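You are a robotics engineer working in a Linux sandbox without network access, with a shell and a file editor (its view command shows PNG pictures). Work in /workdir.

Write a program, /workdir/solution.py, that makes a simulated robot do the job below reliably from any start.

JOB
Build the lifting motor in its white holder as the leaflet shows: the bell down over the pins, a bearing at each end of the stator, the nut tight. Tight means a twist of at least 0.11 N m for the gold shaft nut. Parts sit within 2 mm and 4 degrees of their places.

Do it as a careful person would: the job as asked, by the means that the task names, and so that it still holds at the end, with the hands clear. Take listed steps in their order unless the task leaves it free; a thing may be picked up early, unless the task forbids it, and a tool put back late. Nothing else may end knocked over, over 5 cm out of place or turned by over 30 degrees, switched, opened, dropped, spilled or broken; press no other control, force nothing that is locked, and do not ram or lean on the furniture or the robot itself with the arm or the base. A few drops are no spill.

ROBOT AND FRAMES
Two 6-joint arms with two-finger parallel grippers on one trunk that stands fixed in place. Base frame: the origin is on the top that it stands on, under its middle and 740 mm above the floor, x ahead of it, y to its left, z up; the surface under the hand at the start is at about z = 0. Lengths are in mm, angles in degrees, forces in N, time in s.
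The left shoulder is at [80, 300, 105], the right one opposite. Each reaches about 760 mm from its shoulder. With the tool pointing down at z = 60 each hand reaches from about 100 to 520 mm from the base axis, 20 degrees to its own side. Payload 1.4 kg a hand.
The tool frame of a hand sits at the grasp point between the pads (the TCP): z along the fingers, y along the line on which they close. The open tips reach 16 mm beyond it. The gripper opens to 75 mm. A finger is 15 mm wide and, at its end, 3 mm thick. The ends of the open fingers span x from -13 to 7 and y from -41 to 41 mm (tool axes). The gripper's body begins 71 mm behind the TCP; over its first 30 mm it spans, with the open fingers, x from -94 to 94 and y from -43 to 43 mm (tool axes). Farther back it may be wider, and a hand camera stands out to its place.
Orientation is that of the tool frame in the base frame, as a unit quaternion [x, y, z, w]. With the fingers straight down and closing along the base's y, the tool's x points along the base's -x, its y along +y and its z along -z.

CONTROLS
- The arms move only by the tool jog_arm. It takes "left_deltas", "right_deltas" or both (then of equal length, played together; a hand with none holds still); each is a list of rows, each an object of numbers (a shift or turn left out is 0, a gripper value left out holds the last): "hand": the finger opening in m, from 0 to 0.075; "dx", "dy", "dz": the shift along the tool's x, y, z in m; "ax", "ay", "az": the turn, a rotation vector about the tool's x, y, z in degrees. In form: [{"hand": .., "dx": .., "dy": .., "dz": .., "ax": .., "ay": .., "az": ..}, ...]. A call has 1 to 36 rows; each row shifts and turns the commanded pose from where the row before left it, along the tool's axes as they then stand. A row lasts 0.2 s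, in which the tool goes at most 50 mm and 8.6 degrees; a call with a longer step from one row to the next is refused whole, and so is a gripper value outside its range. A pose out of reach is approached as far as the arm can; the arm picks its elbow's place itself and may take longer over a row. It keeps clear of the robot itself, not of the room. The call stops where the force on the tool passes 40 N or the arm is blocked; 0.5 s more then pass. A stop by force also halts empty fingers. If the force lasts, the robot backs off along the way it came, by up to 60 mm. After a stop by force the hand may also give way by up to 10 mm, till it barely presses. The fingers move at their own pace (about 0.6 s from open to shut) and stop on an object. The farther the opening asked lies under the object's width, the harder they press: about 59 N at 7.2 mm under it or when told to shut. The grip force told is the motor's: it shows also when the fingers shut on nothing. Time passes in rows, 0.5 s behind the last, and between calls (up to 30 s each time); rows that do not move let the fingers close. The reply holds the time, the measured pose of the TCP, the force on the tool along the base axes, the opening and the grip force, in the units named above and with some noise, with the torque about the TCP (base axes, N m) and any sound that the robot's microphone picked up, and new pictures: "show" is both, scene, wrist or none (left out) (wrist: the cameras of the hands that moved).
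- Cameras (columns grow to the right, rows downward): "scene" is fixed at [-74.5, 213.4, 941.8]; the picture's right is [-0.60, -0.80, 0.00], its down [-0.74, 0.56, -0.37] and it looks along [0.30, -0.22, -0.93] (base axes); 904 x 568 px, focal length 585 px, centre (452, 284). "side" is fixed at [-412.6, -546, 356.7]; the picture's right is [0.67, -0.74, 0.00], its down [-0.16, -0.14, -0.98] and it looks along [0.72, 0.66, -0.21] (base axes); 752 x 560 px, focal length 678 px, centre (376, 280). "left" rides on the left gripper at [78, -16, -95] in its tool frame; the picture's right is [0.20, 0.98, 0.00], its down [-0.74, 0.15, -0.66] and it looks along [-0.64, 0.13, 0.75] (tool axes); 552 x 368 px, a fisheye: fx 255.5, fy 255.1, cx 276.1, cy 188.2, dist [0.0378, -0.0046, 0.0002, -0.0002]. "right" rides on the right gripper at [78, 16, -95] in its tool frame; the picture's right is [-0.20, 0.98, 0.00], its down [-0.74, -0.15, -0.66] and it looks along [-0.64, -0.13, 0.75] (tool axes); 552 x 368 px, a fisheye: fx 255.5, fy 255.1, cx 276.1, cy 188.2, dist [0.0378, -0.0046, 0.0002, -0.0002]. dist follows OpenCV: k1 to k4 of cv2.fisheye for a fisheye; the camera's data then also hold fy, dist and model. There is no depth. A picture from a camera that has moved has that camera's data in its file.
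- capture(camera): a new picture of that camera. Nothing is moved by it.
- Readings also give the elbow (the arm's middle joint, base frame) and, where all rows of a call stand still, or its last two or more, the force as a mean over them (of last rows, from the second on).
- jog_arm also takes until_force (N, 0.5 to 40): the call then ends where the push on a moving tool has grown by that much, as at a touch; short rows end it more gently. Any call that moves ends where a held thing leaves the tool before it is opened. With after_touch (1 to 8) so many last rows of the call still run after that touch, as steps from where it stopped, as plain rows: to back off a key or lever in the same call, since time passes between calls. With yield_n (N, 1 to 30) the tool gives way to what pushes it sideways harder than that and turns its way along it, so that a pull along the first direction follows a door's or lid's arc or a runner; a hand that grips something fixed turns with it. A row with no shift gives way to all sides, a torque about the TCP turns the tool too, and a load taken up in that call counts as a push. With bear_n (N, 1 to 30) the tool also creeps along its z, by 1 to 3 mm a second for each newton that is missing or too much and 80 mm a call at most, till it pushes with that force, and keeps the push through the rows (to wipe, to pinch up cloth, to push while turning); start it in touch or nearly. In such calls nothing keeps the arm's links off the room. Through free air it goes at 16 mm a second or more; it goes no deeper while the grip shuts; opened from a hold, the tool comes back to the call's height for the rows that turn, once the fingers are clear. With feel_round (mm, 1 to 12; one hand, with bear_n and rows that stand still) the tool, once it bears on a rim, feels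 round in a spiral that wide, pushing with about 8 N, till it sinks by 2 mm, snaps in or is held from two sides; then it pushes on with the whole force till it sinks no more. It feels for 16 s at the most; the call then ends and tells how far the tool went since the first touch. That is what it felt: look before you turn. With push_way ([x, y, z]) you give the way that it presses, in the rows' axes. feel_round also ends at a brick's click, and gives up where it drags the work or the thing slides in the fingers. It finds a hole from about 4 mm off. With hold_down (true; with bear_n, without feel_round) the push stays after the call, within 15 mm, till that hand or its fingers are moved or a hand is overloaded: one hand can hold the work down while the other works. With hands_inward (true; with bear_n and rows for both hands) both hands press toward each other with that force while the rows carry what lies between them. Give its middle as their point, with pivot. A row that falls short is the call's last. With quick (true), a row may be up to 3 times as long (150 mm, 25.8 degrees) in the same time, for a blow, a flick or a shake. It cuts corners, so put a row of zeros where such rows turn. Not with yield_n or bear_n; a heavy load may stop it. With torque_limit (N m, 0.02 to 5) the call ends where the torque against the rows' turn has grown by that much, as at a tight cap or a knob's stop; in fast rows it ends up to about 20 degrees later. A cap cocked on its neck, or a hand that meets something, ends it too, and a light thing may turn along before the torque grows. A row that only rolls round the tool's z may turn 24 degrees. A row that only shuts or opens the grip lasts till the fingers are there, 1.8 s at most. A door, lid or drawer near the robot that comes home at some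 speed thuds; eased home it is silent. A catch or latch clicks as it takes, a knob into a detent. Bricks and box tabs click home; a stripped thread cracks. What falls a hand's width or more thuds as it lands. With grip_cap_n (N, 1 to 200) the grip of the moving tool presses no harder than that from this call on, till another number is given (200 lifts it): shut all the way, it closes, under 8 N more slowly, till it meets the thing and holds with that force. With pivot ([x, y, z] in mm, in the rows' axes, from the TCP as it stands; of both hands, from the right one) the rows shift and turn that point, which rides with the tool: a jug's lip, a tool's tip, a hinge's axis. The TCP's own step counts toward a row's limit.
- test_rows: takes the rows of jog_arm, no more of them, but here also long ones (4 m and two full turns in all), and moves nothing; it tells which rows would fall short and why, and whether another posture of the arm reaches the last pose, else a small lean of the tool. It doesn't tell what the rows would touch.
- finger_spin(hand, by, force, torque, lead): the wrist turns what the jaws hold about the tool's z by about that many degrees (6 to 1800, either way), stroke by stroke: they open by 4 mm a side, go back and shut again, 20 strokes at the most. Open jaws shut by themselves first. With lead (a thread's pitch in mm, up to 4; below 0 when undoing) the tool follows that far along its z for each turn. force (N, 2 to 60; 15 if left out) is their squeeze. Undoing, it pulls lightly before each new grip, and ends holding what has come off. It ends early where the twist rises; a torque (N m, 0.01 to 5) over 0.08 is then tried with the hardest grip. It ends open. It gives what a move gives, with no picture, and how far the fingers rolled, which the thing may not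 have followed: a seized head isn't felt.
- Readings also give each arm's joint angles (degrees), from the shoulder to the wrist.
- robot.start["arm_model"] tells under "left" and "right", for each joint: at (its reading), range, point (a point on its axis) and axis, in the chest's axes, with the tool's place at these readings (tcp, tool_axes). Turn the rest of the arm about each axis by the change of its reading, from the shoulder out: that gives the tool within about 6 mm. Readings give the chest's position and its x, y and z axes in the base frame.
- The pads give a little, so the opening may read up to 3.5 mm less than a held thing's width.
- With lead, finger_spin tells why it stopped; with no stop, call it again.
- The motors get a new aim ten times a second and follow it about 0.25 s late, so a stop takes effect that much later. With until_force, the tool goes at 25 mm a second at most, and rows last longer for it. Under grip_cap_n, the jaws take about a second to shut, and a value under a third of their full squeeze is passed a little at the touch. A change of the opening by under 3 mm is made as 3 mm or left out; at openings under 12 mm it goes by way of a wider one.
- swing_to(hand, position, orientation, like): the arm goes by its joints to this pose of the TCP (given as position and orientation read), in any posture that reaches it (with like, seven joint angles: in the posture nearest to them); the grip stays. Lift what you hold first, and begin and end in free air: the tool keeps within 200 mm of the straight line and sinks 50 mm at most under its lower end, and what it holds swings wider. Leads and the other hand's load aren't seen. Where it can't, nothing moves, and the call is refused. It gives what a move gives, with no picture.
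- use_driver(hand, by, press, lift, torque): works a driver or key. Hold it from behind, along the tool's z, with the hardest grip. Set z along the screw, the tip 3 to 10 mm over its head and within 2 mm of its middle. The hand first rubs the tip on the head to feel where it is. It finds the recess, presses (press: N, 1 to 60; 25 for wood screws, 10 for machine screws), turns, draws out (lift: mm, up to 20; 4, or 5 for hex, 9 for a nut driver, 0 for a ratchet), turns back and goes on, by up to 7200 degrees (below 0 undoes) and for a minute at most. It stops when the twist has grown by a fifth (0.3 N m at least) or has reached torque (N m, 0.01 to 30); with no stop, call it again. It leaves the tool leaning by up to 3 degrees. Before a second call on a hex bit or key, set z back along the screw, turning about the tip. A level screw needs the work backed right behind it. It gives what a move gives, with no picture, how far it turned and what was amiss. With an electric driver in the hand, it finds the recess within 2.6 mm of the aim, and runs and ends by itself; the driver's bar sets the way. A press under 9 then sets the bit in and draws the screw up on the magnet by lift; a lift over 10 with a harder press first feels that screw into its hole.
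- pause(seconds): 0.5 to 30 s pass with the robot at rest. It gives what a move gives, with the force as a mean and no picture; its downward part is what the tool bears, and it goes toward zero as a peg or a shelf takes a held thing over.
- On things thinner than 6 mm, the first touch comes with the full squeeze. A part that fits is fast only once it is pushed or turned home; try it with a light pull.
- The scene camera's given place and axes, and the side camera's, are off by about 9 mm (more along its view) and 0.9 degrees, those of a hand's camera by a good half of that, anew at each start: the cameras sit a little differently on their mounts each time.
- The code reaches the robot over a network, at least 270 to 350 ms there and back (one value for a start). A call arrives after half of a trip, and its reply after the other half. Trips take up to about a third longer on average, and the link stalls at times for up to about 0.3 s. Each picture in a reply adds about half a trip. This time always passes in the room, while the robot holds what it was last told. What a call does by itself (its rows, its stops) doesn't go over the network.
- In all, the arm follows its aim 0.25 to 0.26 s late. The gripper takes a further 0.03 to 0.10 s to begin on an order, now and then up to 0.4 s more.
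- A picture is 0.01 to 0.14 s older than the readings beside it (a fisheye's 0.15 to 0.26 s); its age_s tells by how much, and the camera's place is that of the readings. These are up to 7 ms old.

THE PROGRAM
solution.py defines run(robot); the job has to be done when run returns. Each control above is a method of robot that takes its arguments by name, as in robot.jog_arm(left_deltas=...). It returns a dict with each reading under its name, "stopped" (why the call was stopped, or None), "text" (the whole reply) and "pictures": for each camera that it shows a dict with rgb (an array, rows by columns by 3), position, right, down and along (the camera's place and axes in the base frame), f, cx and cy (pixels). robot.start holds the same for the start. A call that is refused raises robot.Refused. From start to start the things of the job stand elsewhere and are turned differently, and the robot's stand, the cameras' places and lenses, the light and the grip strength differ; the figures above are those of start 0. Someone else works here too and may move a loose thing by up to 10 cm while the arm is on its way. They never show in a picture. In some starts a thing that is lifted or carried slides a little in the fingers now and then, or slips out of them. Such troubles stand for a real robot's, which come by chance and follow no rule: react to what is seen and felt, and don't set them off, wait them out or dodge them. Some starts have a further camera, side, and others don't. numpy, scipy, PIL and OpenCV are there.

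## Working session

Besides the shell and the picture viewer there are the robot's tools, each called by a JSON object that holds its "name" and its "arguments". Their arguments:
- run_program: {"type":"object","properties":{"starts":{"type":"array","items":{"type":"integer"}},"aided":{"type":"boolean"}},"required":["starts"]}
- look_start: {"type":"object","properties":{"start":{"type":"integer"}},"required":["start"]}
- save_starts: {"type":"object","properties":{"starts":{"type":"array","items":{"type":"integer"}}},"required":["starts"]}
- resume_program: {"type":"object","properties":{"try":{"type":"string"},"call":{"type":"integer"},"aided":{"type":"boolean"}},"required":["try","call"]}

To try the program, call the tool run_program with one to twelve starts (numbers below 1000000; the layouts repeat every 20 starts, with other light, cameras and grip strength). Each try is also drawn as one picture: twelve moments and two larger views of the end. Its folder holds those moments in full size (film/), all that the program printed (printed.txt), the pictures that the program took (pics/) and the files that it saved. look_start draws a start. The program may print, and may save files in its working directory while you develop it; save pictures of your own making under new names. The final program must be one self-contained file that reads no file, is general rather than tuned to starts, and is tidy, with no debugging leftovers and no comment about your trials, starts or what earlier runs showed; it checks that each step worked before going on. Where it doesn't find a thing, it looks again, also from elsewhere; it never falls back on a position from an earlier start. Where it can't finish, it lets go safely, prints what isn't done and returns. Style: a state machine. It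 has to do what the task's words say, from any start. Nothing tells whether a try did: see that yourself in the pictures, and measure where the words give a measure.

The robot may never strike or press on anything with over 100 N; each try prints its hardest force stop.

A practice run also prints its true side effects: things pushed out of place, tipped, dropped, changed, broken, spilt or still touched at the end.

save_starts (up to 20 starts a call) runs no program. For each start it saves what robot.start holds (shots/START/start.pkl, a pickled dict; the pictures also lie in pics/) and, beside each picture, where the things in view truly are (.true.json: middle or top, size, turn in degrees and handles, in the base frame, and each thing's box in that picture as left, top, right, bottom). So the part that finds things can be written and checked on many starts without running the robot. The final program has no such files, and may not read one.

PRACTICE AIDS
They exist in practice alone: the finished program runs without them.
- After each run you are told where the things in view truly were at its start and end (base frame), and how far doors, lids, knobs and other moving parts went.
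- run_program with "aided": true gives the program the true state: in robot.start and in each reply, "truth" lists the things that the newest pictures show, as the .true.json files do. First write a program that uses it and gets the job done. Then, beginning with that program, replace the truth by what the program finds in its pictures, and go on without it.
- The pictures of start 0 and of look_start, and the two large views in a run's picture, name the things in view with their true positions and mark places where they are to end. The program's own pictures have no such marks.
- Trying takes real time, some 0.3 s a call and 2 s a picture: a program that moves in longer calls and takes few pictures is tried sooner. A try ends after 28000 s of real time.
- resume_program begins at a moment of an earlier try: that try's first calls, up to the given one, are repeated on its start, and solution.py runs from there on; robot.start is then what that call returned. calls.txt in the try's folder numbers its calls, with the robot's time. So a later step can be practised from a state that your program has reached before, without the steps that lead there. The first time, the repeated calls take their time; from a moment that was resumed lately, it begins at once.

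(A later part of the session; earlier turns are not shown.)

```bash
cd /workdir && wc -l src/*.py && ls runs | tail -20 && grep -nE "stray|pick_up|take|set_down|put_down|hunt|state" runs/022_start5/log.txt | head -80
```

```text
  144 src/a_geom.py
  124 src/b_mat.py
  275 src/c_parts.py
  105 src/c_stray.py
  319 src/d_arm.py
   18 src/dev.py
   66 src/e_hold.py
  694 src/f_job.py
    7 src/z_wrap.py
 1752 total
019_start9
020_start0
020_start1
020_start10
020_start2
020_start3
020_start5
020_start6
020_start7
021_start10
021_start13
021_start15
021_start16
021_start19
022_start0
022_start1
022_start13
022_start5
022_start6
022_start7
48: 105.7 hunt 57
53:   stray [14. -8.  0.] [14.13 -8.53 16.95] 2.189665055597768 123.55638580691604 0.42442244224422443
54: 128.4 pick_up 67
55:   pick_up left 0.0 1.083071343813362 0
59:   take [-1.59 -0.37  1.13] [ 0.3 -0.5  1.5]
61: 143.4 set_down 73
62:   set_down [-14. 102.   0.] -1.104638577658254 -1.104638577658254
64:   put_down 84.3953132717107 [-2.1  0.8 -1. ]
65:   put_down 10.015446230942644 [-0.5 -0.3  5.2]
66:   put_down 2.0357710897589345 [-0.5 -0.3  5.2]
260: 361.9 hunt 218
265:   stray [-78. 182.   0.] [-88.75 200.95  25.41] 98.8884724784177 -98.3008919203219 0.5031238779174148
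266: 380.9 pick_up 223
272: 396.2 hunt 248
277:   stray [-78. 182.   0.] [-88.72 201.26  25.52] 99.85957753367492 -98.08923583067285 0.5002994011976047
278: 413.7 pick_up 252
284: 428.8 hunt 277
290:   stray [-78. 182.   0.] [-88.61 200.58  25.55] 99.26020603691514 -98.87041418366927 0.5048850574712643
291: 447.1 pick_up 281
297: 462.4 hunt 306
302:   stray [-78. 182.   0.] [-88.75 200.46  25.54] 99.02657341752894 -98.51874956526264 0.5090119435396309
303: 480.0 pick_up 310
309: 495.1 hunt 335
314:   stray [-78. 182.   0.] [-88.77 201.34  25.22] 99.52105542584962 -97.52446783792405 0.5276720351390922
315: 512.6 pick_up 339
321: 527.6 hunt 364
326:   stray [-78. 182.   0.] [-88.9  200.82  24.98] 99.00309372893872 -98.23733129138748 0.5008620689655172
327: 545.0 pick_up 368
333: 560.4 hunt 393
338:   stray [-80. 182.   0.] [-89.09 201.3   26.46] 99.68060753644407 -97.46084845843656 0.5056286549707603
339: 578.2 pick_up 397
345: 592.0 hunt 420
350:   stray [-78. 182.   0.] [-88.35 200.49  25.27] 97.83532310803457 -99.09634924310797 0.4887758808572467
351: 609.3 pick_up 424
```

```bash
cd /workdir && cat src/f_job.py
```

```text
# ---------------------------------------------------------------- the job

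class Step:
    """A step of the leaflet, with heights of the part's foot.

    It is carried at carry, meets the work at entry, is let go at release (up to slack higher
    where the hand gets no farther) and rests at seat.
    """

    def __init__(self, text, kind, carry, entry, release, slack, seat):
        self.text, self.kind, self.slack = text, kind, slack
        self.carry, self.entry, self.release, self.seat = carry, entry, release, seat


STEPS = [Step("the bell over the pins", BELL, carry=46, entry=15, release=8, slack=1.5, seat=8),
         Step("the lower bearing", BEARING, carry=66, entry=56, release=17.5, slack=3, seat=15),
         Step("the stator", STATOR, carry=66, entry=56, release=15, slack=2, seat=15),
         Step("the upper bearing", BEARING, carry=66, entry=56, release=44.5, slack=4, seat=40),
         Step("the nut, tight", NUT, carry=66, entry=56, release=54.4, slack=3, seat=47.7)]

TRAVEL_Z = 86.0            # TCP height at which the empty fingers clear all the parts
HIGH_Z = 110.0             # TCP height at which a held part clears them, any way up
TABLE = np.array([200.0, 0, 0]), (350, 450)   # middle and half size of the area searched, base frame
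LEVELS = {BELL: (0,), STATOR: (0,), BEARING: (20, 0), NUT: (20, 0)}   # on a peg, on the table
SPOKE_PLACE = 30.0         # a spoke's direction when the spokes lie midway between the pins
PITCH = 1.25
MOST_TROUBLES, MOST_SEARCHES = 8, 16    # in one step, before the job is given up
TIGHT = 0.22               # twist to be read beyond the wrist's own friction, N m
# Postures for calibration: height, yaw, and more reach and lean.
LOOKS = ((105, 0, 0), (105, -50, 0), (105, 50, 0), (90, 0, 15), (70, 0, 0), (125, -25, 5), (125, 25, 5), (90, 0, -10))
LEANS = (0, 8, 15, 22, 28)
MOST_LEAN = 32             # the hand's body just clears the table
YAWS = np.arange(-100, 101, 20)
# Where a part that stands on something is moved to, in turn, to find its way in.
SEARCH = [np.zeros(3)] * 3 + [r * toward(a) for r, n in ((1.2, 6), (2.4, 10)) for a in np.arange(n) * 360 / n]


def is_off_holder(part):
    return np.linalg.norm(np.maximum(np.abs(part.foot[:2]) - PLATE_HALF, 0)) > 0.7 * part.kind.radius


class Job:
    """The state machine: each state is a method that returns the next state."""

    def __init__(self, robot):
        self.link = Link(robot)
        self.arms = [Arm(self.link, side) for side in ("left", "right")]
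        self.done = 0               # steps finished
        self.troubles = self.searches = self.pushes = 0   # in this step
        self.axis = np.zeros(3)     # where the motor's axis meets the table
        self.scene = self.arm = self.part = None
        self.rejected = []          # places where a part seemed to be and was not
        self.yaw = self.lean = 0.0  # the working hand's attitude
        self.lost_at = None         # where the part left the fingers
        self.before = None          # the scene at the beginning of the step
        self.passing = False        # whether the part is only being brought into reach
        self.spoke = 0.0            # a spoke of the held bell, from the hand's yaw
        self.push = 0.0             # how far the command lies below the hand that presses
        self.strokes, self.turned, self.free_twists = None, 0.0, []

    @property
    def step(self):
        return STEPS[self.done]

    def run(self):
        state = self.survey
        while state is not None:
            log('%6.1f' % self.link.last['clock'], state.__name__, self.link.calls)  #D
            try:
                state = state()
            except Trouble as trouble:
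                print(f"{state.__name__}: {trouble}")
                log('TROUBLE', trouble)  #D
                self.troubles += 1
                if self.troubles > MOST_TROUBLES + 2:
                    break
                state = self.recover if self.troubles <= MOST_TROUBLES else self.give_up
        left = [step.text for step in STEPS[self.done:]]
        print("Not done: " + "; ".join(left) if left else "The motor is built and the nut is tight.")

    # -- helpers

    def park(self, arm):
        """Draws an arm back, and swings it out no farther than clears the mat and the leaflet."""
        if self.scene is None:
            pose = arm.from_polar(190, arm.polar(*arm.pose())[1], 150)
        else:
            poses = [arm.from_polar(190, arm.outward * bearing, 150) for bearing in (0, 15, 30, 45)]
            pose = next((pose for pose in poses if arm.room(*pose)[0] > 80
                         and not MAT_Y[0] - 110 < pose[1][1] < MAT_Y[-1] + 90), poses[-1])
        if np.linalg.norm(arm.pose()[1] - pose[1]) > 30:
            arm.rise(TRAVEL_Z)
            arm.travel(*pose)

    def take_turn(self, arm):
        """Clears the table for one arm."""
        for other in self.arms:
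            if other is not arm:
                self.park(other)
        self.arm = arm

    def lookouts(self, bearings):
        """Brings each hand's camera, in turn, to places from which it overlooks the table."""
        for arm in self.arms:
            self.take_turn(arm)
            for bearing in bearings:
                pose = arm.from_polar(190, -arm.outward * bearing, 150)
                if arm.room(*pose)[0] > 10:
                    arm.travel(*pose)
                    yield arm

    def scene_view(self):
        view = View(self.link.picture("scene"))
        view.R, view.t = self.scene.R, self.scene.t
        lock_on_mat(view, (3, 2))
        self.scene = view
        return view

    def stance(self, arm, place, poses_at, yaws=None, cost=lambda yaw: 0):
        """The handiest yaw at which an arm gets to poses_at(yaw), over a place; None if there is none."""
        bearing = heading(place - arm.foot())
        if apart(place, arm.foot()) > 600:
            return None
        yaws = bearing + YAWS if yaws is None else yaws
        ranked = sorted(yaws, key=lambda yaw: arm.crowding(poses_at(yaw)) + cost(yaw) + (wrap(yaw - bearing) / 60) ** 2)
        return next((yaw for yaw in ranked if arm.can_reach(poses_at(yaw))), None)

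    def stubbing(self, part, yaw):
        """How deep the open fingertips would reach into the holder or the motor, round a loose part."""
        tips = [part.foot + toward(yaw + side) * (part.kind.radius + 12) - self.axis for side in (90, -90)]
        built = max([RING.top] + [step.seat + step.kind.top for step in STEPS[:self.done]])
        heights = [built if apart(tip, (0, 0)) < BELL.radius + 7 else RING.top if apart(tip, (0, 0)) < RING.radius + 7
                   else PLATE_TOP * (np.abs(tip[:2]).max() < PLATE_HALF + 7) for tip in tips]
        return max(max(heights) - part.foot[2] - part.kind.tips, 0)

    def nearest(self, *places):
        """The arms, first the one that has to stretch less."""
        return sorted(self.arms, key=lambda arm: max(apart(arm.foot(), place) for place in places))

    def is_loose(self, view, seen):
        """Whether a find is neither a drawing on the leaflet nor a piece of the robot."""
        posts = [(-self.link.origin, 60)] + [(arm.foot(), 70) for arm in self.arms]
        return (not self.link.leaflet.hides(view, seen.middle())
                and all(apart(seen.foot, place) > radius for place, radius in posts))

    def standing(self, view, middle, half, least, count):
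        """Parts for this step that stand upright, clear of the holder."""
        kind = self.step.kind
        found = [seen for level in LEVELS[kind] for seen in find_parts(view, kind, middle, half, level, count)
                 if seen.quality > least and self.is_loose(view, seen) and is_off_holder(seen)
                 and all(apart(seen.foot, place) > 15 for place in self.rejected)]
        log('   found', [(s.foot.round(1), round(s.quality, 2)) for s in found])  #D
        return found

    def choose(self, views):
        """Takes the best standing part of the first view that shows one."""
        for view in views:
            self.before = self.before or view
            found = self.standing(view, TABLE[0] - self.link.origin, TABLE[1], 0.45, 12)
            if found:
                self.part = max(found, key=lambda seen: seen.quality)
                return True
        return False

    def lose(self, place):
        """Notes that the part doesn't stand upright at this place, but may lie near it."""
        self.lost_at = at_height(place, 0)
        self.rejected.append(place)

    def look_round(self, place):
        """Close views of a place from several sides."""
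        for lean in LEANS[::2]:
            for arm in self.nearest(place):
                bearing = heading(place - arm.foot())
                poses = [(attitude(bearing + yaw, lean), at_height(place, HIGH_Z)) for yaw in (-80, -40, 0, 40, 80)]
                poses = [pose for pose in poses if arm.crowding([pose]) < 8 and arm.can_reach([pose])]
                if len(poses) > 1:
                    self.take_turn(arm)
                    arm.open(75)
                    return [arm.travel(*poses[k], look=True) for k in sorted({0, len(poses) // 2, len(poses) - 1})]
        return []

    def stroke(self, arm):
        """The yaws, from and to, of the widest good stroke on the nut; None if there is none."""
        nut, bearing = Seen(NUT, at_height(self.axis, STEPS[-1].seat)), heading(self.axis - arm.foot())
        for width in (110, 80, 55):
            def poses_at(yaw):
                return [grip_pose(nut, yaw + width / 2, 0, 20)] + [
                    grip_pose(nut, yaw + width * share, 0, 8) for share in (0.5, 0.25, 0, -0.25, -0.5)]

            yaw = self.stance(arm, self.axis, poses_at, bearing + np.arange(-80, 81, 10))
            if yaw is not None:
                return yaw + width / 2, yaw - width / 2
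        return None

    def free_spots(self):
        """Bare places of the mat, first those that have room round them and that both hands reach."""
        colour, grid = self.scene.from_above(self.scene.colour, (40, 30), (110, 270), 2, 0)
        colour = cv2.medianBlur(colour, 5) + 0.01
        shade = colour.mean(-1)
        bare = (np.abs(colour / shade[..., None] - 1).max(-1) < 0.12) & (shade > 0.5) & (shade < 1.4)
        bare &= np.abs(grid).max(-1) > PLATE_HALF
        room = 2 * cv2.distanceTransform(np.pad(bare, 1).astype(np.uint8), cv2.DIST_L2, 5)[1:-1, 1:-1]
        reach = np.max([np.linalg.norm(grid - arm.foot(), axis=-1) for arm in self.arms], 0)
        headroom = self.link.leaflet.distance(grid + HIGH_Z * UP)
        cost = (10 * np.maximum(58 - room, 0) + np.maximum(reach - 380, 0) + 2 * np.maximum(120 - headroom, 0)
                + np.linalg.norm(grid, axis=-1) / 10)
        spots = []
        while len(spots) < 5:
            spots.append(grid.reshape(-1, 3)[cost.argmin()])
            cost[np.linalg.norm(grid - spots[-1], axis=-1) < 35] = np.inf
        return spots

    def on_axis(self, view):
        """The step's part at any height on the motor's axis, which is taken from the parts under it."""
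        step, axis = self.step, self.axis
        if self.done:
            under = STEPS[0 if self.done < 3 else 2]
            seen = fit_part(view, Seen(under.kind, at_height(axis, under.seat)), (2, 2, 0.05), 0.1)
            log('   under', seen.foot, seen.quality)  #D
            axis = seen.foot if seen.quality > 0.3 and apart(seen.foot, axis) < 2.5 else axis
        play = (0.25, 0.25, 3) if self.done else (1, 1, 3)
        fits = [fit_part(view, Seen(step.kind, at_height(axis, z)), play, 3)
                for z in np.arange(step.seat, step.entry + 1, 2.5)]
        return max(fits, key=lambda seen: seen.quality)

    def is_on_shaft(self):
        """Whether the held part is so far on that pulling it off might lift the motor."""
        foot, step = self.arm.hold.part().foot, self.step
        height = step.entry + (1.5 if step.kind is NUT else -3)
        return step.kind is not BELL and apart(foot, self.axis) < 4 and foot[2] < height

    # -- states

    def survey(self):
        """Draws both arms back and finds the holder, the mat and the leaflet."""
        for arm in self.arms:
            self.park(arm)
        cameras = chain(["scene"] * 2, (arm.side for arm in self.lookouts((40, 60))))
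        for camera in cameras:
            view = View(self.link.picture(camera))
            origin, _ = find_holder(view, (250, 0), (150, 250))
            view.t = view.t - origin
            if lock_from_holder(view, (10, 10), self.link.rng) is not None:
                self.link.origin, self.link.leaflet = origin, Leaflet(view)
                if camera != "scene":
                    view = View(self.link.picture("scene"))
                    view.t = view.t - origin
                self.scene = view
                return self.calibrate
        raise Trouble("the holder is nowhere to be seen")

    def calibrate(self):
        """Each arm looks at the holder in several postures to learn where its fingers truly are."""
        for arm in self.nearest(self.axis)[::-1]:
            if arm.finger_views:
                continue
            self.take_turn(arm)
            arm.open(75)
            reach, bearing = np.clip(apart(arm.foot(), self.axis) - 40, 190, 400), heading(-arm.foot())
            lean = 0 if reach < 350 else 12
            views = []
            for z, yaw, more in LOOKS:
                pose = arm.from_polar(reach + more, bearing, z, yaw, lean + more)
                if sum(view.locked for view in views) < 5 and arm.can_reach([pose]):
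                    views.append(arm.travel(*pose, look=True))
            fingers = find_fingers(views, arm.mount, arm.width()) if views else None
            if fingers is None or len(arm.looks) < 3:
                raise Trouble(f"the {arm.side} hand's camera doesn't show its fingers and the mat")
            arm.finger_views = [fingers]
            arm.calibrate()
            log(arm.side, [v.locked for v in views], arm.errors)  #D
        return self.find

    def find(self):
        """Finds the next part in the scene camera's picture."""
        self.searches += 1
        if self.searches > MOST_SEARCHES:
            raise Trouble(f"the {self.step.kind.name} keeps getting away")
        for arm in self.arms:
            self.park(arm)
        if self.choose(self.scene_view() for _ in range(2)):
            return self.plan
        return self.scan if self.lost_at is None else self.hunt

    def scan(self):
        """Looks over the table with the hands' cameras."""
        if self.choose(arm.look() for arm in self.lookouts((0, 30, 60, 90))):
            return self.plan
        self.rejected.clear()
        raise Trouble(f"no {self.step.kind.name} is to be seen")

    def hunt(self):
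        """Looks for a part that has fallen: where the scene has changed, and where it was lost."""
        kind, lost_at = self.step.kind, self.lost_at
        places = [place for place in newcomers(self.before, self.scene, kind, TABLE[0] - self.link.origin, TABLE[1])
< truncated lines 299-379 >
...'yaw', wrap(yaw - heading(part.foot - arm.foot())), fits, goal)  #D
                        self.take_turn(arm)
                        self.yaw, self.lean = yaw, lean
                        return self.approach
        self.rejected.append(part.foot)
        raise Trouble(f"the {part.kind.name} is out of reach")

    def approach(self):
        """Hovers over the part and looks at it from there: it may have been moved."""
        arm, kind = self.arm, self.part.kind
        R, p = grip_pose(self.part, self.yaw, self.lean)
        arm.open(2 * kind.radius + 22)
        view = arm.travel(R, at_height(p, TRAVEL_Z), look=True)
        keep('hover', arm, view)  #D
        found = self.standing(view, self.part.foot, (130, 130), 0.55, 6)
        if not found:
            self.rejected.append(self.part.foot)
            return self.find
        part = max(found, key=lambda seen: seen.quality - min(apart(seen.foot, self.part.foot), 40) / 200)
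        moved, self.part = np.linalg.norm(part.foot - self.part.foot), part
        return self.plan if moved > 15 else self.grip

    def grip(self):
        """Goes down round the part in two stages, looking each time, and shuts the fingers."""
        arm, part = self.arm, self.part
        kind = part.kind

        def refit(view):
            return fit_part(view, slide_to_edges(view, part, 3), (3, 3, 0.1), 0.2)

        for above in (kind.top - kind.tips + 6, 0):
            arm.settle(*grip_pose(part, self.yaw, self.lean, above), within=1.5 if above else 0.6)
            part = refit(arm.look())
            keep('pre', arm, arm.view)  #D
            log('   pre', part.foot, part.quality, arm.view.tool[1] - grip_pose(part, self.yaw, self.lean, above)[1], arm.view.locked)  #D
            if part.quality < 0.38:
                self.lose(part.foot)
                raise Trouble(f"the {kind.name} is no longer between the fingers")
        arm.settle(*grip_pose(part, self.yaw, self.lean), within=0.7)
        part = refit(arm.jog([{"hand": 0.0}], look=True))
        keep('grip', arm, arm.view)  #D
        log('   gripped', part.foot, part.quality, arm.width(), arm.view.tool[1])  #D
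        if not -4.5 < arm.width() - 2 * kind.radius < 1.5 or part.quality < 0.35:
            self.lose(part.foot)
            raise Trouble(f"the fingers didn't shut on the {kind.name}")
        arm.hold = Hold(arm, arm.view, part, self.lean)
        self.part = arm.hold.watch(arm.view)
        return self.lift

    def lift(self):
        arm, hold = self.arm, self.arm.hold
        rise = self.step.carry - self.part.foot[2]
        hold.watch(arm.shift(14 * UP, 3, look=True))
        self.part = hold.watch(arm.shift(max(rise - 14, 0) * UP, 6, look=True))
        if hold.kind is BELL:
            self.spoke = wrap(spoke_angle(arm.view, self.part)[0] - yaw_of(arm.pose()[0]), 60)
        return self.set_down if self.passing else self.carry

    def carry(self):
        """Brings the part over the holder, turned as it has to go on."""
        arm, hold, step = self.arm, self.arm.hold, self.step
        over, seated = at_height(self.axis, step.carry), at_height(self.axis, step.release)
        if hold.kind is NUT:
            self.strokes = self.stroke(arm)
            self.yaw = self.strokes and self.strokes[0]
        else:
            yaws = SPOKE_PLACE - self.spoke + np.arange(0, 360, 60) if hold.kind is BELL else None
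            self.yaw = self.stance(arm, self.axis, lambda yaw: [hold.pose_for(yaw, p) for p in (over, seated)], yaws)
        if self.yaw is None:
            raise Trouble(f"the {hold.kind.name} can't be held upright over the holder")
        hold.watch(arm.travel(*hold.pose_for(self.yaw, over), look=True))
        return self.align

    def align(self):
        """Holds the part upright just over its way in, by the pictures."""
        arm, hold = self.arm, self.arm.hold
        for above in (7, 3, 3, 3):
            arm.settle(*hold.pose_for(self.yaw, at_height(self.axis, self.step.entry + above)), within=0.1 + above / 8)
            view = arm.look()
            self.part = hold.watch(view)
            if hold.kind is BELL:
                off = wrap(SPOKE_PLACE - spoke_angle(view, self.part)[0], 60)
                log('   spokes off', off)  #D
                self.yaw += off * (abs(off) > 4)
            if above < 5 and apart(self.part.foot, self.axis) < 0.7 and self.part.tilt() < 1:
                break
        return self.lower

    def lower(self):
        """Lowers the part with a light push; where it stands on something, it is moved about."""
        arm, hold, step = self.arm, self.arm.hold, self.step
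        part, push, stuck = self.part, 0.0, 0
        while True:
            gap, entered = part.foot[2] - step.release, part.foot[2] < step.entry - 3
            pressed = push > 0.6 * arm.lead()
            if hold.kind is NUT:
                home = pressed and gap < step.slack and apart(part.foot, self.axis) < 0.7 + 0.1 * stuck
            else:
                home = gap < 0.5 or (pressed and gap < step.slack)
            if home or (entered and stuck == len(SEARCH) and hold.kind is not NUT):
                break
            if stuck == len(SEARCH):
                arm.shift(push * UP)
                raise Trouble(f"the {hold.kind.name} doesn't go down past {part.foot[2]:.0f} mm")
            descent = max(0.0, min(gap + arm.lead(), 10 if entered and not stuck else arm.lead()) - push)
            aside = at_height(self.axis + SEARCH[stuck] - part.foot, 0) * (1.5 if stuck else 0.5)
            before = arm.pose()[1][2]
            part = hold.watch(arm.shift(aside - descent * UP, 2.5, look=True))
            sunk = before - arm.pose()[1][2]
            push += descent - sunk
            stuck = stuck + 1 if sunk < 1 and push > 0.6 * arm.lead() else 0
            log('   lower %.1f push %.1f stuck %d' % (descent, push, stuck))  #D
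        self.push, self.part = max(push, 0.0), part
        if hold.kind is NUT:
            arm.hold, self.lost_at, self.turned = None, self.axis, 0.0
            return self.screw
        return self.release

    def let_go(self):
        """Eases the push, opens the fingers a little and draws them straight up."""
        arm, hold = self.arm, self.arm.hold
        arm.shift(max(self.push - 1.5, 0.0) * UP)
        arm.hold, self.lost_at = None, at_height(hold.part().foot, 0)
        arm.open(hold.kind.opening)
        arm.rise(TRAVEL_Z)

    def release(self):
        self.let_go()
        return self.check

    def check(self):
        """Sees that the part sits at its height, upright."""
        arm, step = self.arm, self.step
        part = self.on_axis(arm.jog([], look=True))
        keep('check', arm, arm.view)  #D
        log('   CHECK', part.foot, part.axis[:2] * 57.3, part.quality, part.foot[2] - step.seat)  #D
        if part.quality < 0.4:
            raise Trouble(f"the {step.kind.name} isn't on the holder's axis")
        if part.foot[2] > step.seat + 1.8:
            self.part, self.pushes = part, self.pushes + 1
            if step.kind is NUT or self.pushes > 8:
                raise Trouble(f"the {step.kind.name} stands {part.foot[2] - step.seat:.0f} mm too high")
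            return self.pick_up if step.kind is BELL and self.pushes % 2 == 0 else self.press_home
        if step.kind is BELL:
            self.axis = at_height(fit_part(arm.view, Seen(BELL, at_height(self.axis, step.seat)), (2, 2, 0.05), 0.1).foot, 0)
            log('   axis', self.axis)  #D
        self.done += 1
        self.troubles = self.searches = self.pushes = 0
        self.lost_at = self.before = None
        self.rejected.clear()
        return self.find if self.done < len(STEPS) else self.clear

    def press_home(self):
        """Pushes a part that hangs high down with the fingertips, one on each side of the shaft."""
        arm, step = self.arm, self.step
        R = attitude(self.yaw, self.lean)
        arm.open({BELL: 52, STATOR: 28}.get(step.kind, 13))
        high = self.part.foot[2] + step.kind.top + PAD_TO_TIP
        arm.settle(R, at_height(self.axis, max(high, step.entry + PAD_TO_TIP) + 4) - R @ PAD)
        depth = arm.pose()[1][2] + (R @ PAD)[2] - (step.seat + step.kind.top + PAD_TO_TIP) + arm.lead()
        arm.shift(-depth * UP, 2)
        arm.stir(1.5)
        arm.shift(depth * UP)
        arm.rise(TRAVEL_Z)
        return self.check

    def screw(self):
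        """One stroke on the nut, with a light push."""
        arm = self.arm
        start, end = self.strokes
        R, p = arm.pose()
        yaws = np.linspace(0, wrap(end - yaw_of(R)), 5)[1:]
        poses = [(turn([0, 0, yaw]) @ R, p + yaw / 360 * PITCH * UP) for yaw in yaws]
        reply = arm.jog(arm.rows(poses), torque_limit=0.15)
        self.turned += wrap(yaw_of(R) - yaw_of(arm.pose()[0]))
        log('   stroke', self.turned, arm.pose()[1], arm.twist(), arm.force(), reply['stopped'])  #D
        if reply["stopped"]:
            self.push = 0.0
            return self.tighten
        self.free_twists.append(arm.twist())
        return self.regrip

    def regrip(self):
        """Opens, rolls back, sees how far the nut has come, and takes it again."""
        arm, step = self.arm, self.step
        arm.shift(max(self.push - 1.5, 0.0) * UP)
        self.push = 0.0
        arm.open(NUT.opening)
        here = yaw_of(arm.pose()[0])
        poses = [grip_pose(self.part, here + share * wrap(self.strokes[0] - here), 0) for share in (0.25, 0.5, 0.75, 1)]
        view = arm.jog(arm.rows(poses), look=True)
        keep('nut', arm, view)  #D
        nut = self.on_axis(view)
        log('   nut', nut.foot, nut.axis[:2] * 57.3, nut.quality, view.tool[1] - poses[-1][1], view.locked)  #D
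        if nut.quality < 0.35:
            raise Trouble("the nut isn't on the shaft")
        if self.turned > 4500:
            raise Trouble("the nut turns without getting tight")
        self.part = Seen(NUT, at_height(self.axis, nut.foot[2]))
        arm.settle(*grip_pose(self.part, self.strokes[0], 0), within=1.0)
        arm.jog([{"hand": 0.0}])
        if nut.foot[2] > step.release - 1.2:
            self.push = 0.6 * arm.lead()
            arm.shift(-self.push * UP)
            if self.turned > 700:
                arm.stir(2.5)
        return self.screw

    def tighten(self):
        """Turns on in small steps, reading the twist at rest after each."""
        arm = self.arm
        friction = np.median(self.free_twists) if self.free_twists else 0.1
        twists = []
        while len(twists) < 2 or min(twists[-2:]) < TIGHT:
            if wrap(yaw_of(arm.pose()[0]) - self.strokes[1]) < -8 or (len(twists) > 8 and max(twists[-3:]) < 0.07):
                return self.regrip
            arm.jog([row((0, 0, 0), (0, 0, 1.2)), {}, {}])
            self.turned += 1.2
            twists.append(arm.twist() - friction)
            log('   twist', arm.twist(), friction, yaw_of(arm.pose()[0]))  #D
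        print(f"The nut takes a twist of {min(twists[-2:]):.2f} N m.")
        arm.jog([row((0, 0, 0), (0, 0, -1.5))])
        arm.open(NUT.opening)
        arm.rise(TRAVEL_Z + 4)
        return self.check

    def put_down(self):
        """Lowers the held part till it touches, and lets go."""
        arm, hold = self.arm, self.arm.hold
        for pace, spare in ((5, 10), (2, -arm.lead()), (2, -arm.lead())):
            part = hold.part()
            gap = lowest(part.kind, part.foot, part.axis)
            if gap > max(spare, 3):
                arm.shift((spare - gap) * UP, pace, until_force=7)
            log('   put_down', gap, arm.force())  #D
        self.push = 0.0
        self.let_go()

    def set_down(self):
        """Stands the held part, as upright as the wrist can turn it, on a bare place of the mat."""
        arm, hold = self.arm, self.arm.hold
        arm.rise(HIGH_Z)
        for most in (MOST_LEAN, 20, 10):
            lean = np.clip(hold.upright_lean(), -most, most)
            for spot in self.free_spots():
                def poses_at(yaw):
                    return [(attitude(yaw, lean), spot + z * UP) for z in (HIGH_Z, 16 + hold.kind.tips)]

                yaw = self.stance(arm, spot, poses_at)
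                if yaw is not None:
                    log('   set_down', spot, lean, hold.upright_lean())  #D
                    arm.travel(*poses_at(yaw)[0], look=True)
                    self.put_down()
                    self.rejected.clear()
                    return self.find
        raise Trouble(f"there is no bare place for the {hold.kind.name}")

    def recover(self):
        """Gets the hand free, with nothing in it, and starts the step again."""
        arm = self.arm
        if arm:
            if arm.hold and not arm.hold.lost() and not self.is_on_shaft():
                return self.set_down
            if arm.hold:
                self.lost_at = at_height(arm.hold.part().foot, 0)
            arm.hold, self.push = None, 0.0
            arm.open(arm.width() + 7)
            arm.rise(HIGH_Z)
        if self.scene is None:
            return self.survey
        if not all(arm.finger_views for arm in self.arms):
            return self.calibrate
        return self.review if self.lost_at is not None and apart(self.lost_at, self.axis) < 70 else self.find

    def review(self):
        """Looks whether the step's part is on the motor's axis after all."""
        step = self.step
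        seated = Seen(step.kind, at_height(self.axis, step.release))
        for self.lean in LEANS:
            for arm in self.nearest(self.axis):
                def poses_at(yaw):
                    R, p = grip_pose(seated, yaw, self.lean)
                    return [(R, at_height(p, TRAVEL_Z + 4)), (R, p)]

                self.yaw = self.stance(arm, self.axis, poses_at)
                if self.yaw is not None:
                    self.take_turn(arm)
                    arm.open(step.kind.opening)
                    self.part = self.on_axis(arm.travel(*poses_at(self.yaw)[0], look=True))
                    keep('review', arm, arm.view)  #D
                    log('   review', self.part.foot, self.part.quality)  #D
                    if self.part.quality < 0.45 or apart(self.part.foot, self.axis) > 2.5:
                        return self.find
                    if step.kind is not NUT:
                        return self.check
                    self.strokes = self.stroke(arm)
                    if self.strokes:
                        return self.regrip
        return self.find

    def give_up(self):
        """Puts down what the hand holds: on a bare place, or else where it is."""
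        if self.recover() == self.set_down:
            if self.troubles == MOST_TROUBLES + 1:
                self.set_down()
            else:
                self.put_down()
        return self.clear

    def clear(self):
        for arm in self.arms:
            self.park(arm)


def run(robot):
    Job(robot).run()
```

```bash
cd /workdir && sed -n 292,385p src/f_job.py
```

```text
        self.rejected.clear()
        raise Trouble(f"no {self.step.kind.name} is to be seen")

    def hunt(self):
        """Looks for a part that has fallen: where the scene has changed, and where it was lost."""
        kind, lost_at = self.step.kind, self.lost_at
        places = [place for place in newcomers(self.before, self.scene, kind, TABLE[0] - self.link.origin, TABLE[1])
                  if self.is_loose(self.scene, Seen(kind, place))]
        for place in sorted(places[:3], key=lambda place: apart(place, lost_at)) + [lost_at]:
            views = self.look_round(place)
            if views:
                self.part = part = fit_stray(views, kind, place, 50 if place is lost_at else 25, self.link.rng)
                for view in views: keep('lying', self.arm, view, kind=kind.name, place=place)  #D
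                log('   stray', place, part.foot, part.tilt(), heading(part.axis), part.quality)  #D
                if part.quality > 0.35:
                    self.lost_at = at_height(part.foot, 0)
                    self.rejected.clear()
                    level = min(LEVELS[kind], key=lambda level: abs(part.foot[2] - level))
                    if part.tilt() > 12 or abs(part.foot[2] - level) > 4 or not is_off_holder(part):
                        return self.pick_up
                    self.part = Seen(kind, at_height(part.foot, level))
                    return self.plan
        return self.scan

    def pick_up(self):
        """Takes a part as it lies, with the hand leaning so that the wrist can turn it upright."""
        part, kind = self.part, self.part.kind

        def askew(yaw):
            return abs(part.axis @ toward(yaw + 90))

        for leans in ((-MOST_LEAN, MOST_LEAN), (-15, 15), (0, 0), (22, 22)):
            def lean_at(yaw):
                return np.clip(-np.degrees(np.arctan2(part.axis @ toward(yaw), part.axis[2])) / 2, *leans)

            def poses_at(yaw):
                R, p = grip_pose(part, yaw, lean_at(yaw), -3 * np.hypot(*part.axis[:2]))
                return [(R, at_height(p, HIGH_Z)), (R, at_height(p, max(p[2], 17)))]

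            for arm in self.nearest(part.foot):
                yaws = [yaw for yaw in heading(part.foot - arm.foot()) + np.arange(-120, 121, 8) if askew(yaw) < 0.3]
                yaw = self.stance(arm, part.foot, poses_at, yaws,
                                  lambda yaw: 100 * askew(yaw) ** 2 + 5 * self.stubbing(part, yaw))
                if yaw is not None:
                    log('   pick_up', arm.side, wrap(yaw - heading(part.foot - arm.foot())), lean_at(yaw), self.stubbing(part, yaw))  #D
                    self.take_turn(arm)
                    self.yaw, self.lean = yaw, lean_at(yaw)
                    return self.take(*poses_at(yaw))
        raise Trouble(f"the fallen {kind.name} is out of reach")

    def take(self, over, low):
        """Goes down round a fallen part, no farther than the fingers get, and shuts them."""
        arm, kind = self.arm, self.part.kind
        arm.open(2 * kind.radius + 25)
        arm.travel(*over, look=True)
        arm.settle(low[0], low[1] + (2 * kind.radius + 5) * UP, within=1.5)
        arm.look()
        arm.jog(arm.rows([low], 3), until_force=9)
        log('   take', arm.pose()[1] - low[1], arm.force())  #D
        view = arm.jog([{"hand": 0.0}], look=True)
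        keep('take', arm, view)  #D
        if not -6 < arm.width() - 2 * kind.radius < 8:
            raise Trouble(f"the fingers didn't shut on the fallen {kind.name}")
        arm.hold = Hold(arm, view, self.part, self.lean)
        return self.set_down

    def plan(self):
        """Chooses the arm and its attitude; a part that no arm can both take and fit is passed on."""
        part, step = self.part, self.step
        goals = [at_height(self.axis, step.release)] + self.free_spots()
        for goal in goals:
            self.passing = goal is not goals[0]
            for lean in LEANS[:1] if step.kind is NUT and not self.passing else LEANS:
                for arm in self.nearest(part.foot, self.axis):
                    def poses_at(foot):
                        low = Seen(part.kind, foot)
                        return lambda yaw: [grip_pose(low, yaw, lean, max(step.carry, 66 - part.kind.tips) - foot[2] + 2),
                                            grip_pose(low, yaw, lean)]

                    yaw = self.stance(arm, part.foot, poses_at(part.foot), cost=lambda yaw: 5 * self.stubbing(part, yaw))
                    if yaw is None:
                        continue
                    if step.kind is NUT and not self.passing:
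                        fits = self.stroke(arm)
                    else:
                        fits = self.stance(arm, goal, poses_at(goal))
                    if fits is not None:
                        log('   plan', arm.side, 'lean', lean, 'yaw', wrap(yaw - heading(part.foot - arm.foot())), fits, goal)  #D
                        self.take_turn(arm)
                        self.yaw, self.lean = yaw, lean
                        return self.approach
        self.rejected.append(part.foot)
        raise Trouble(f"the {part.kind.name} is out of reach")
```

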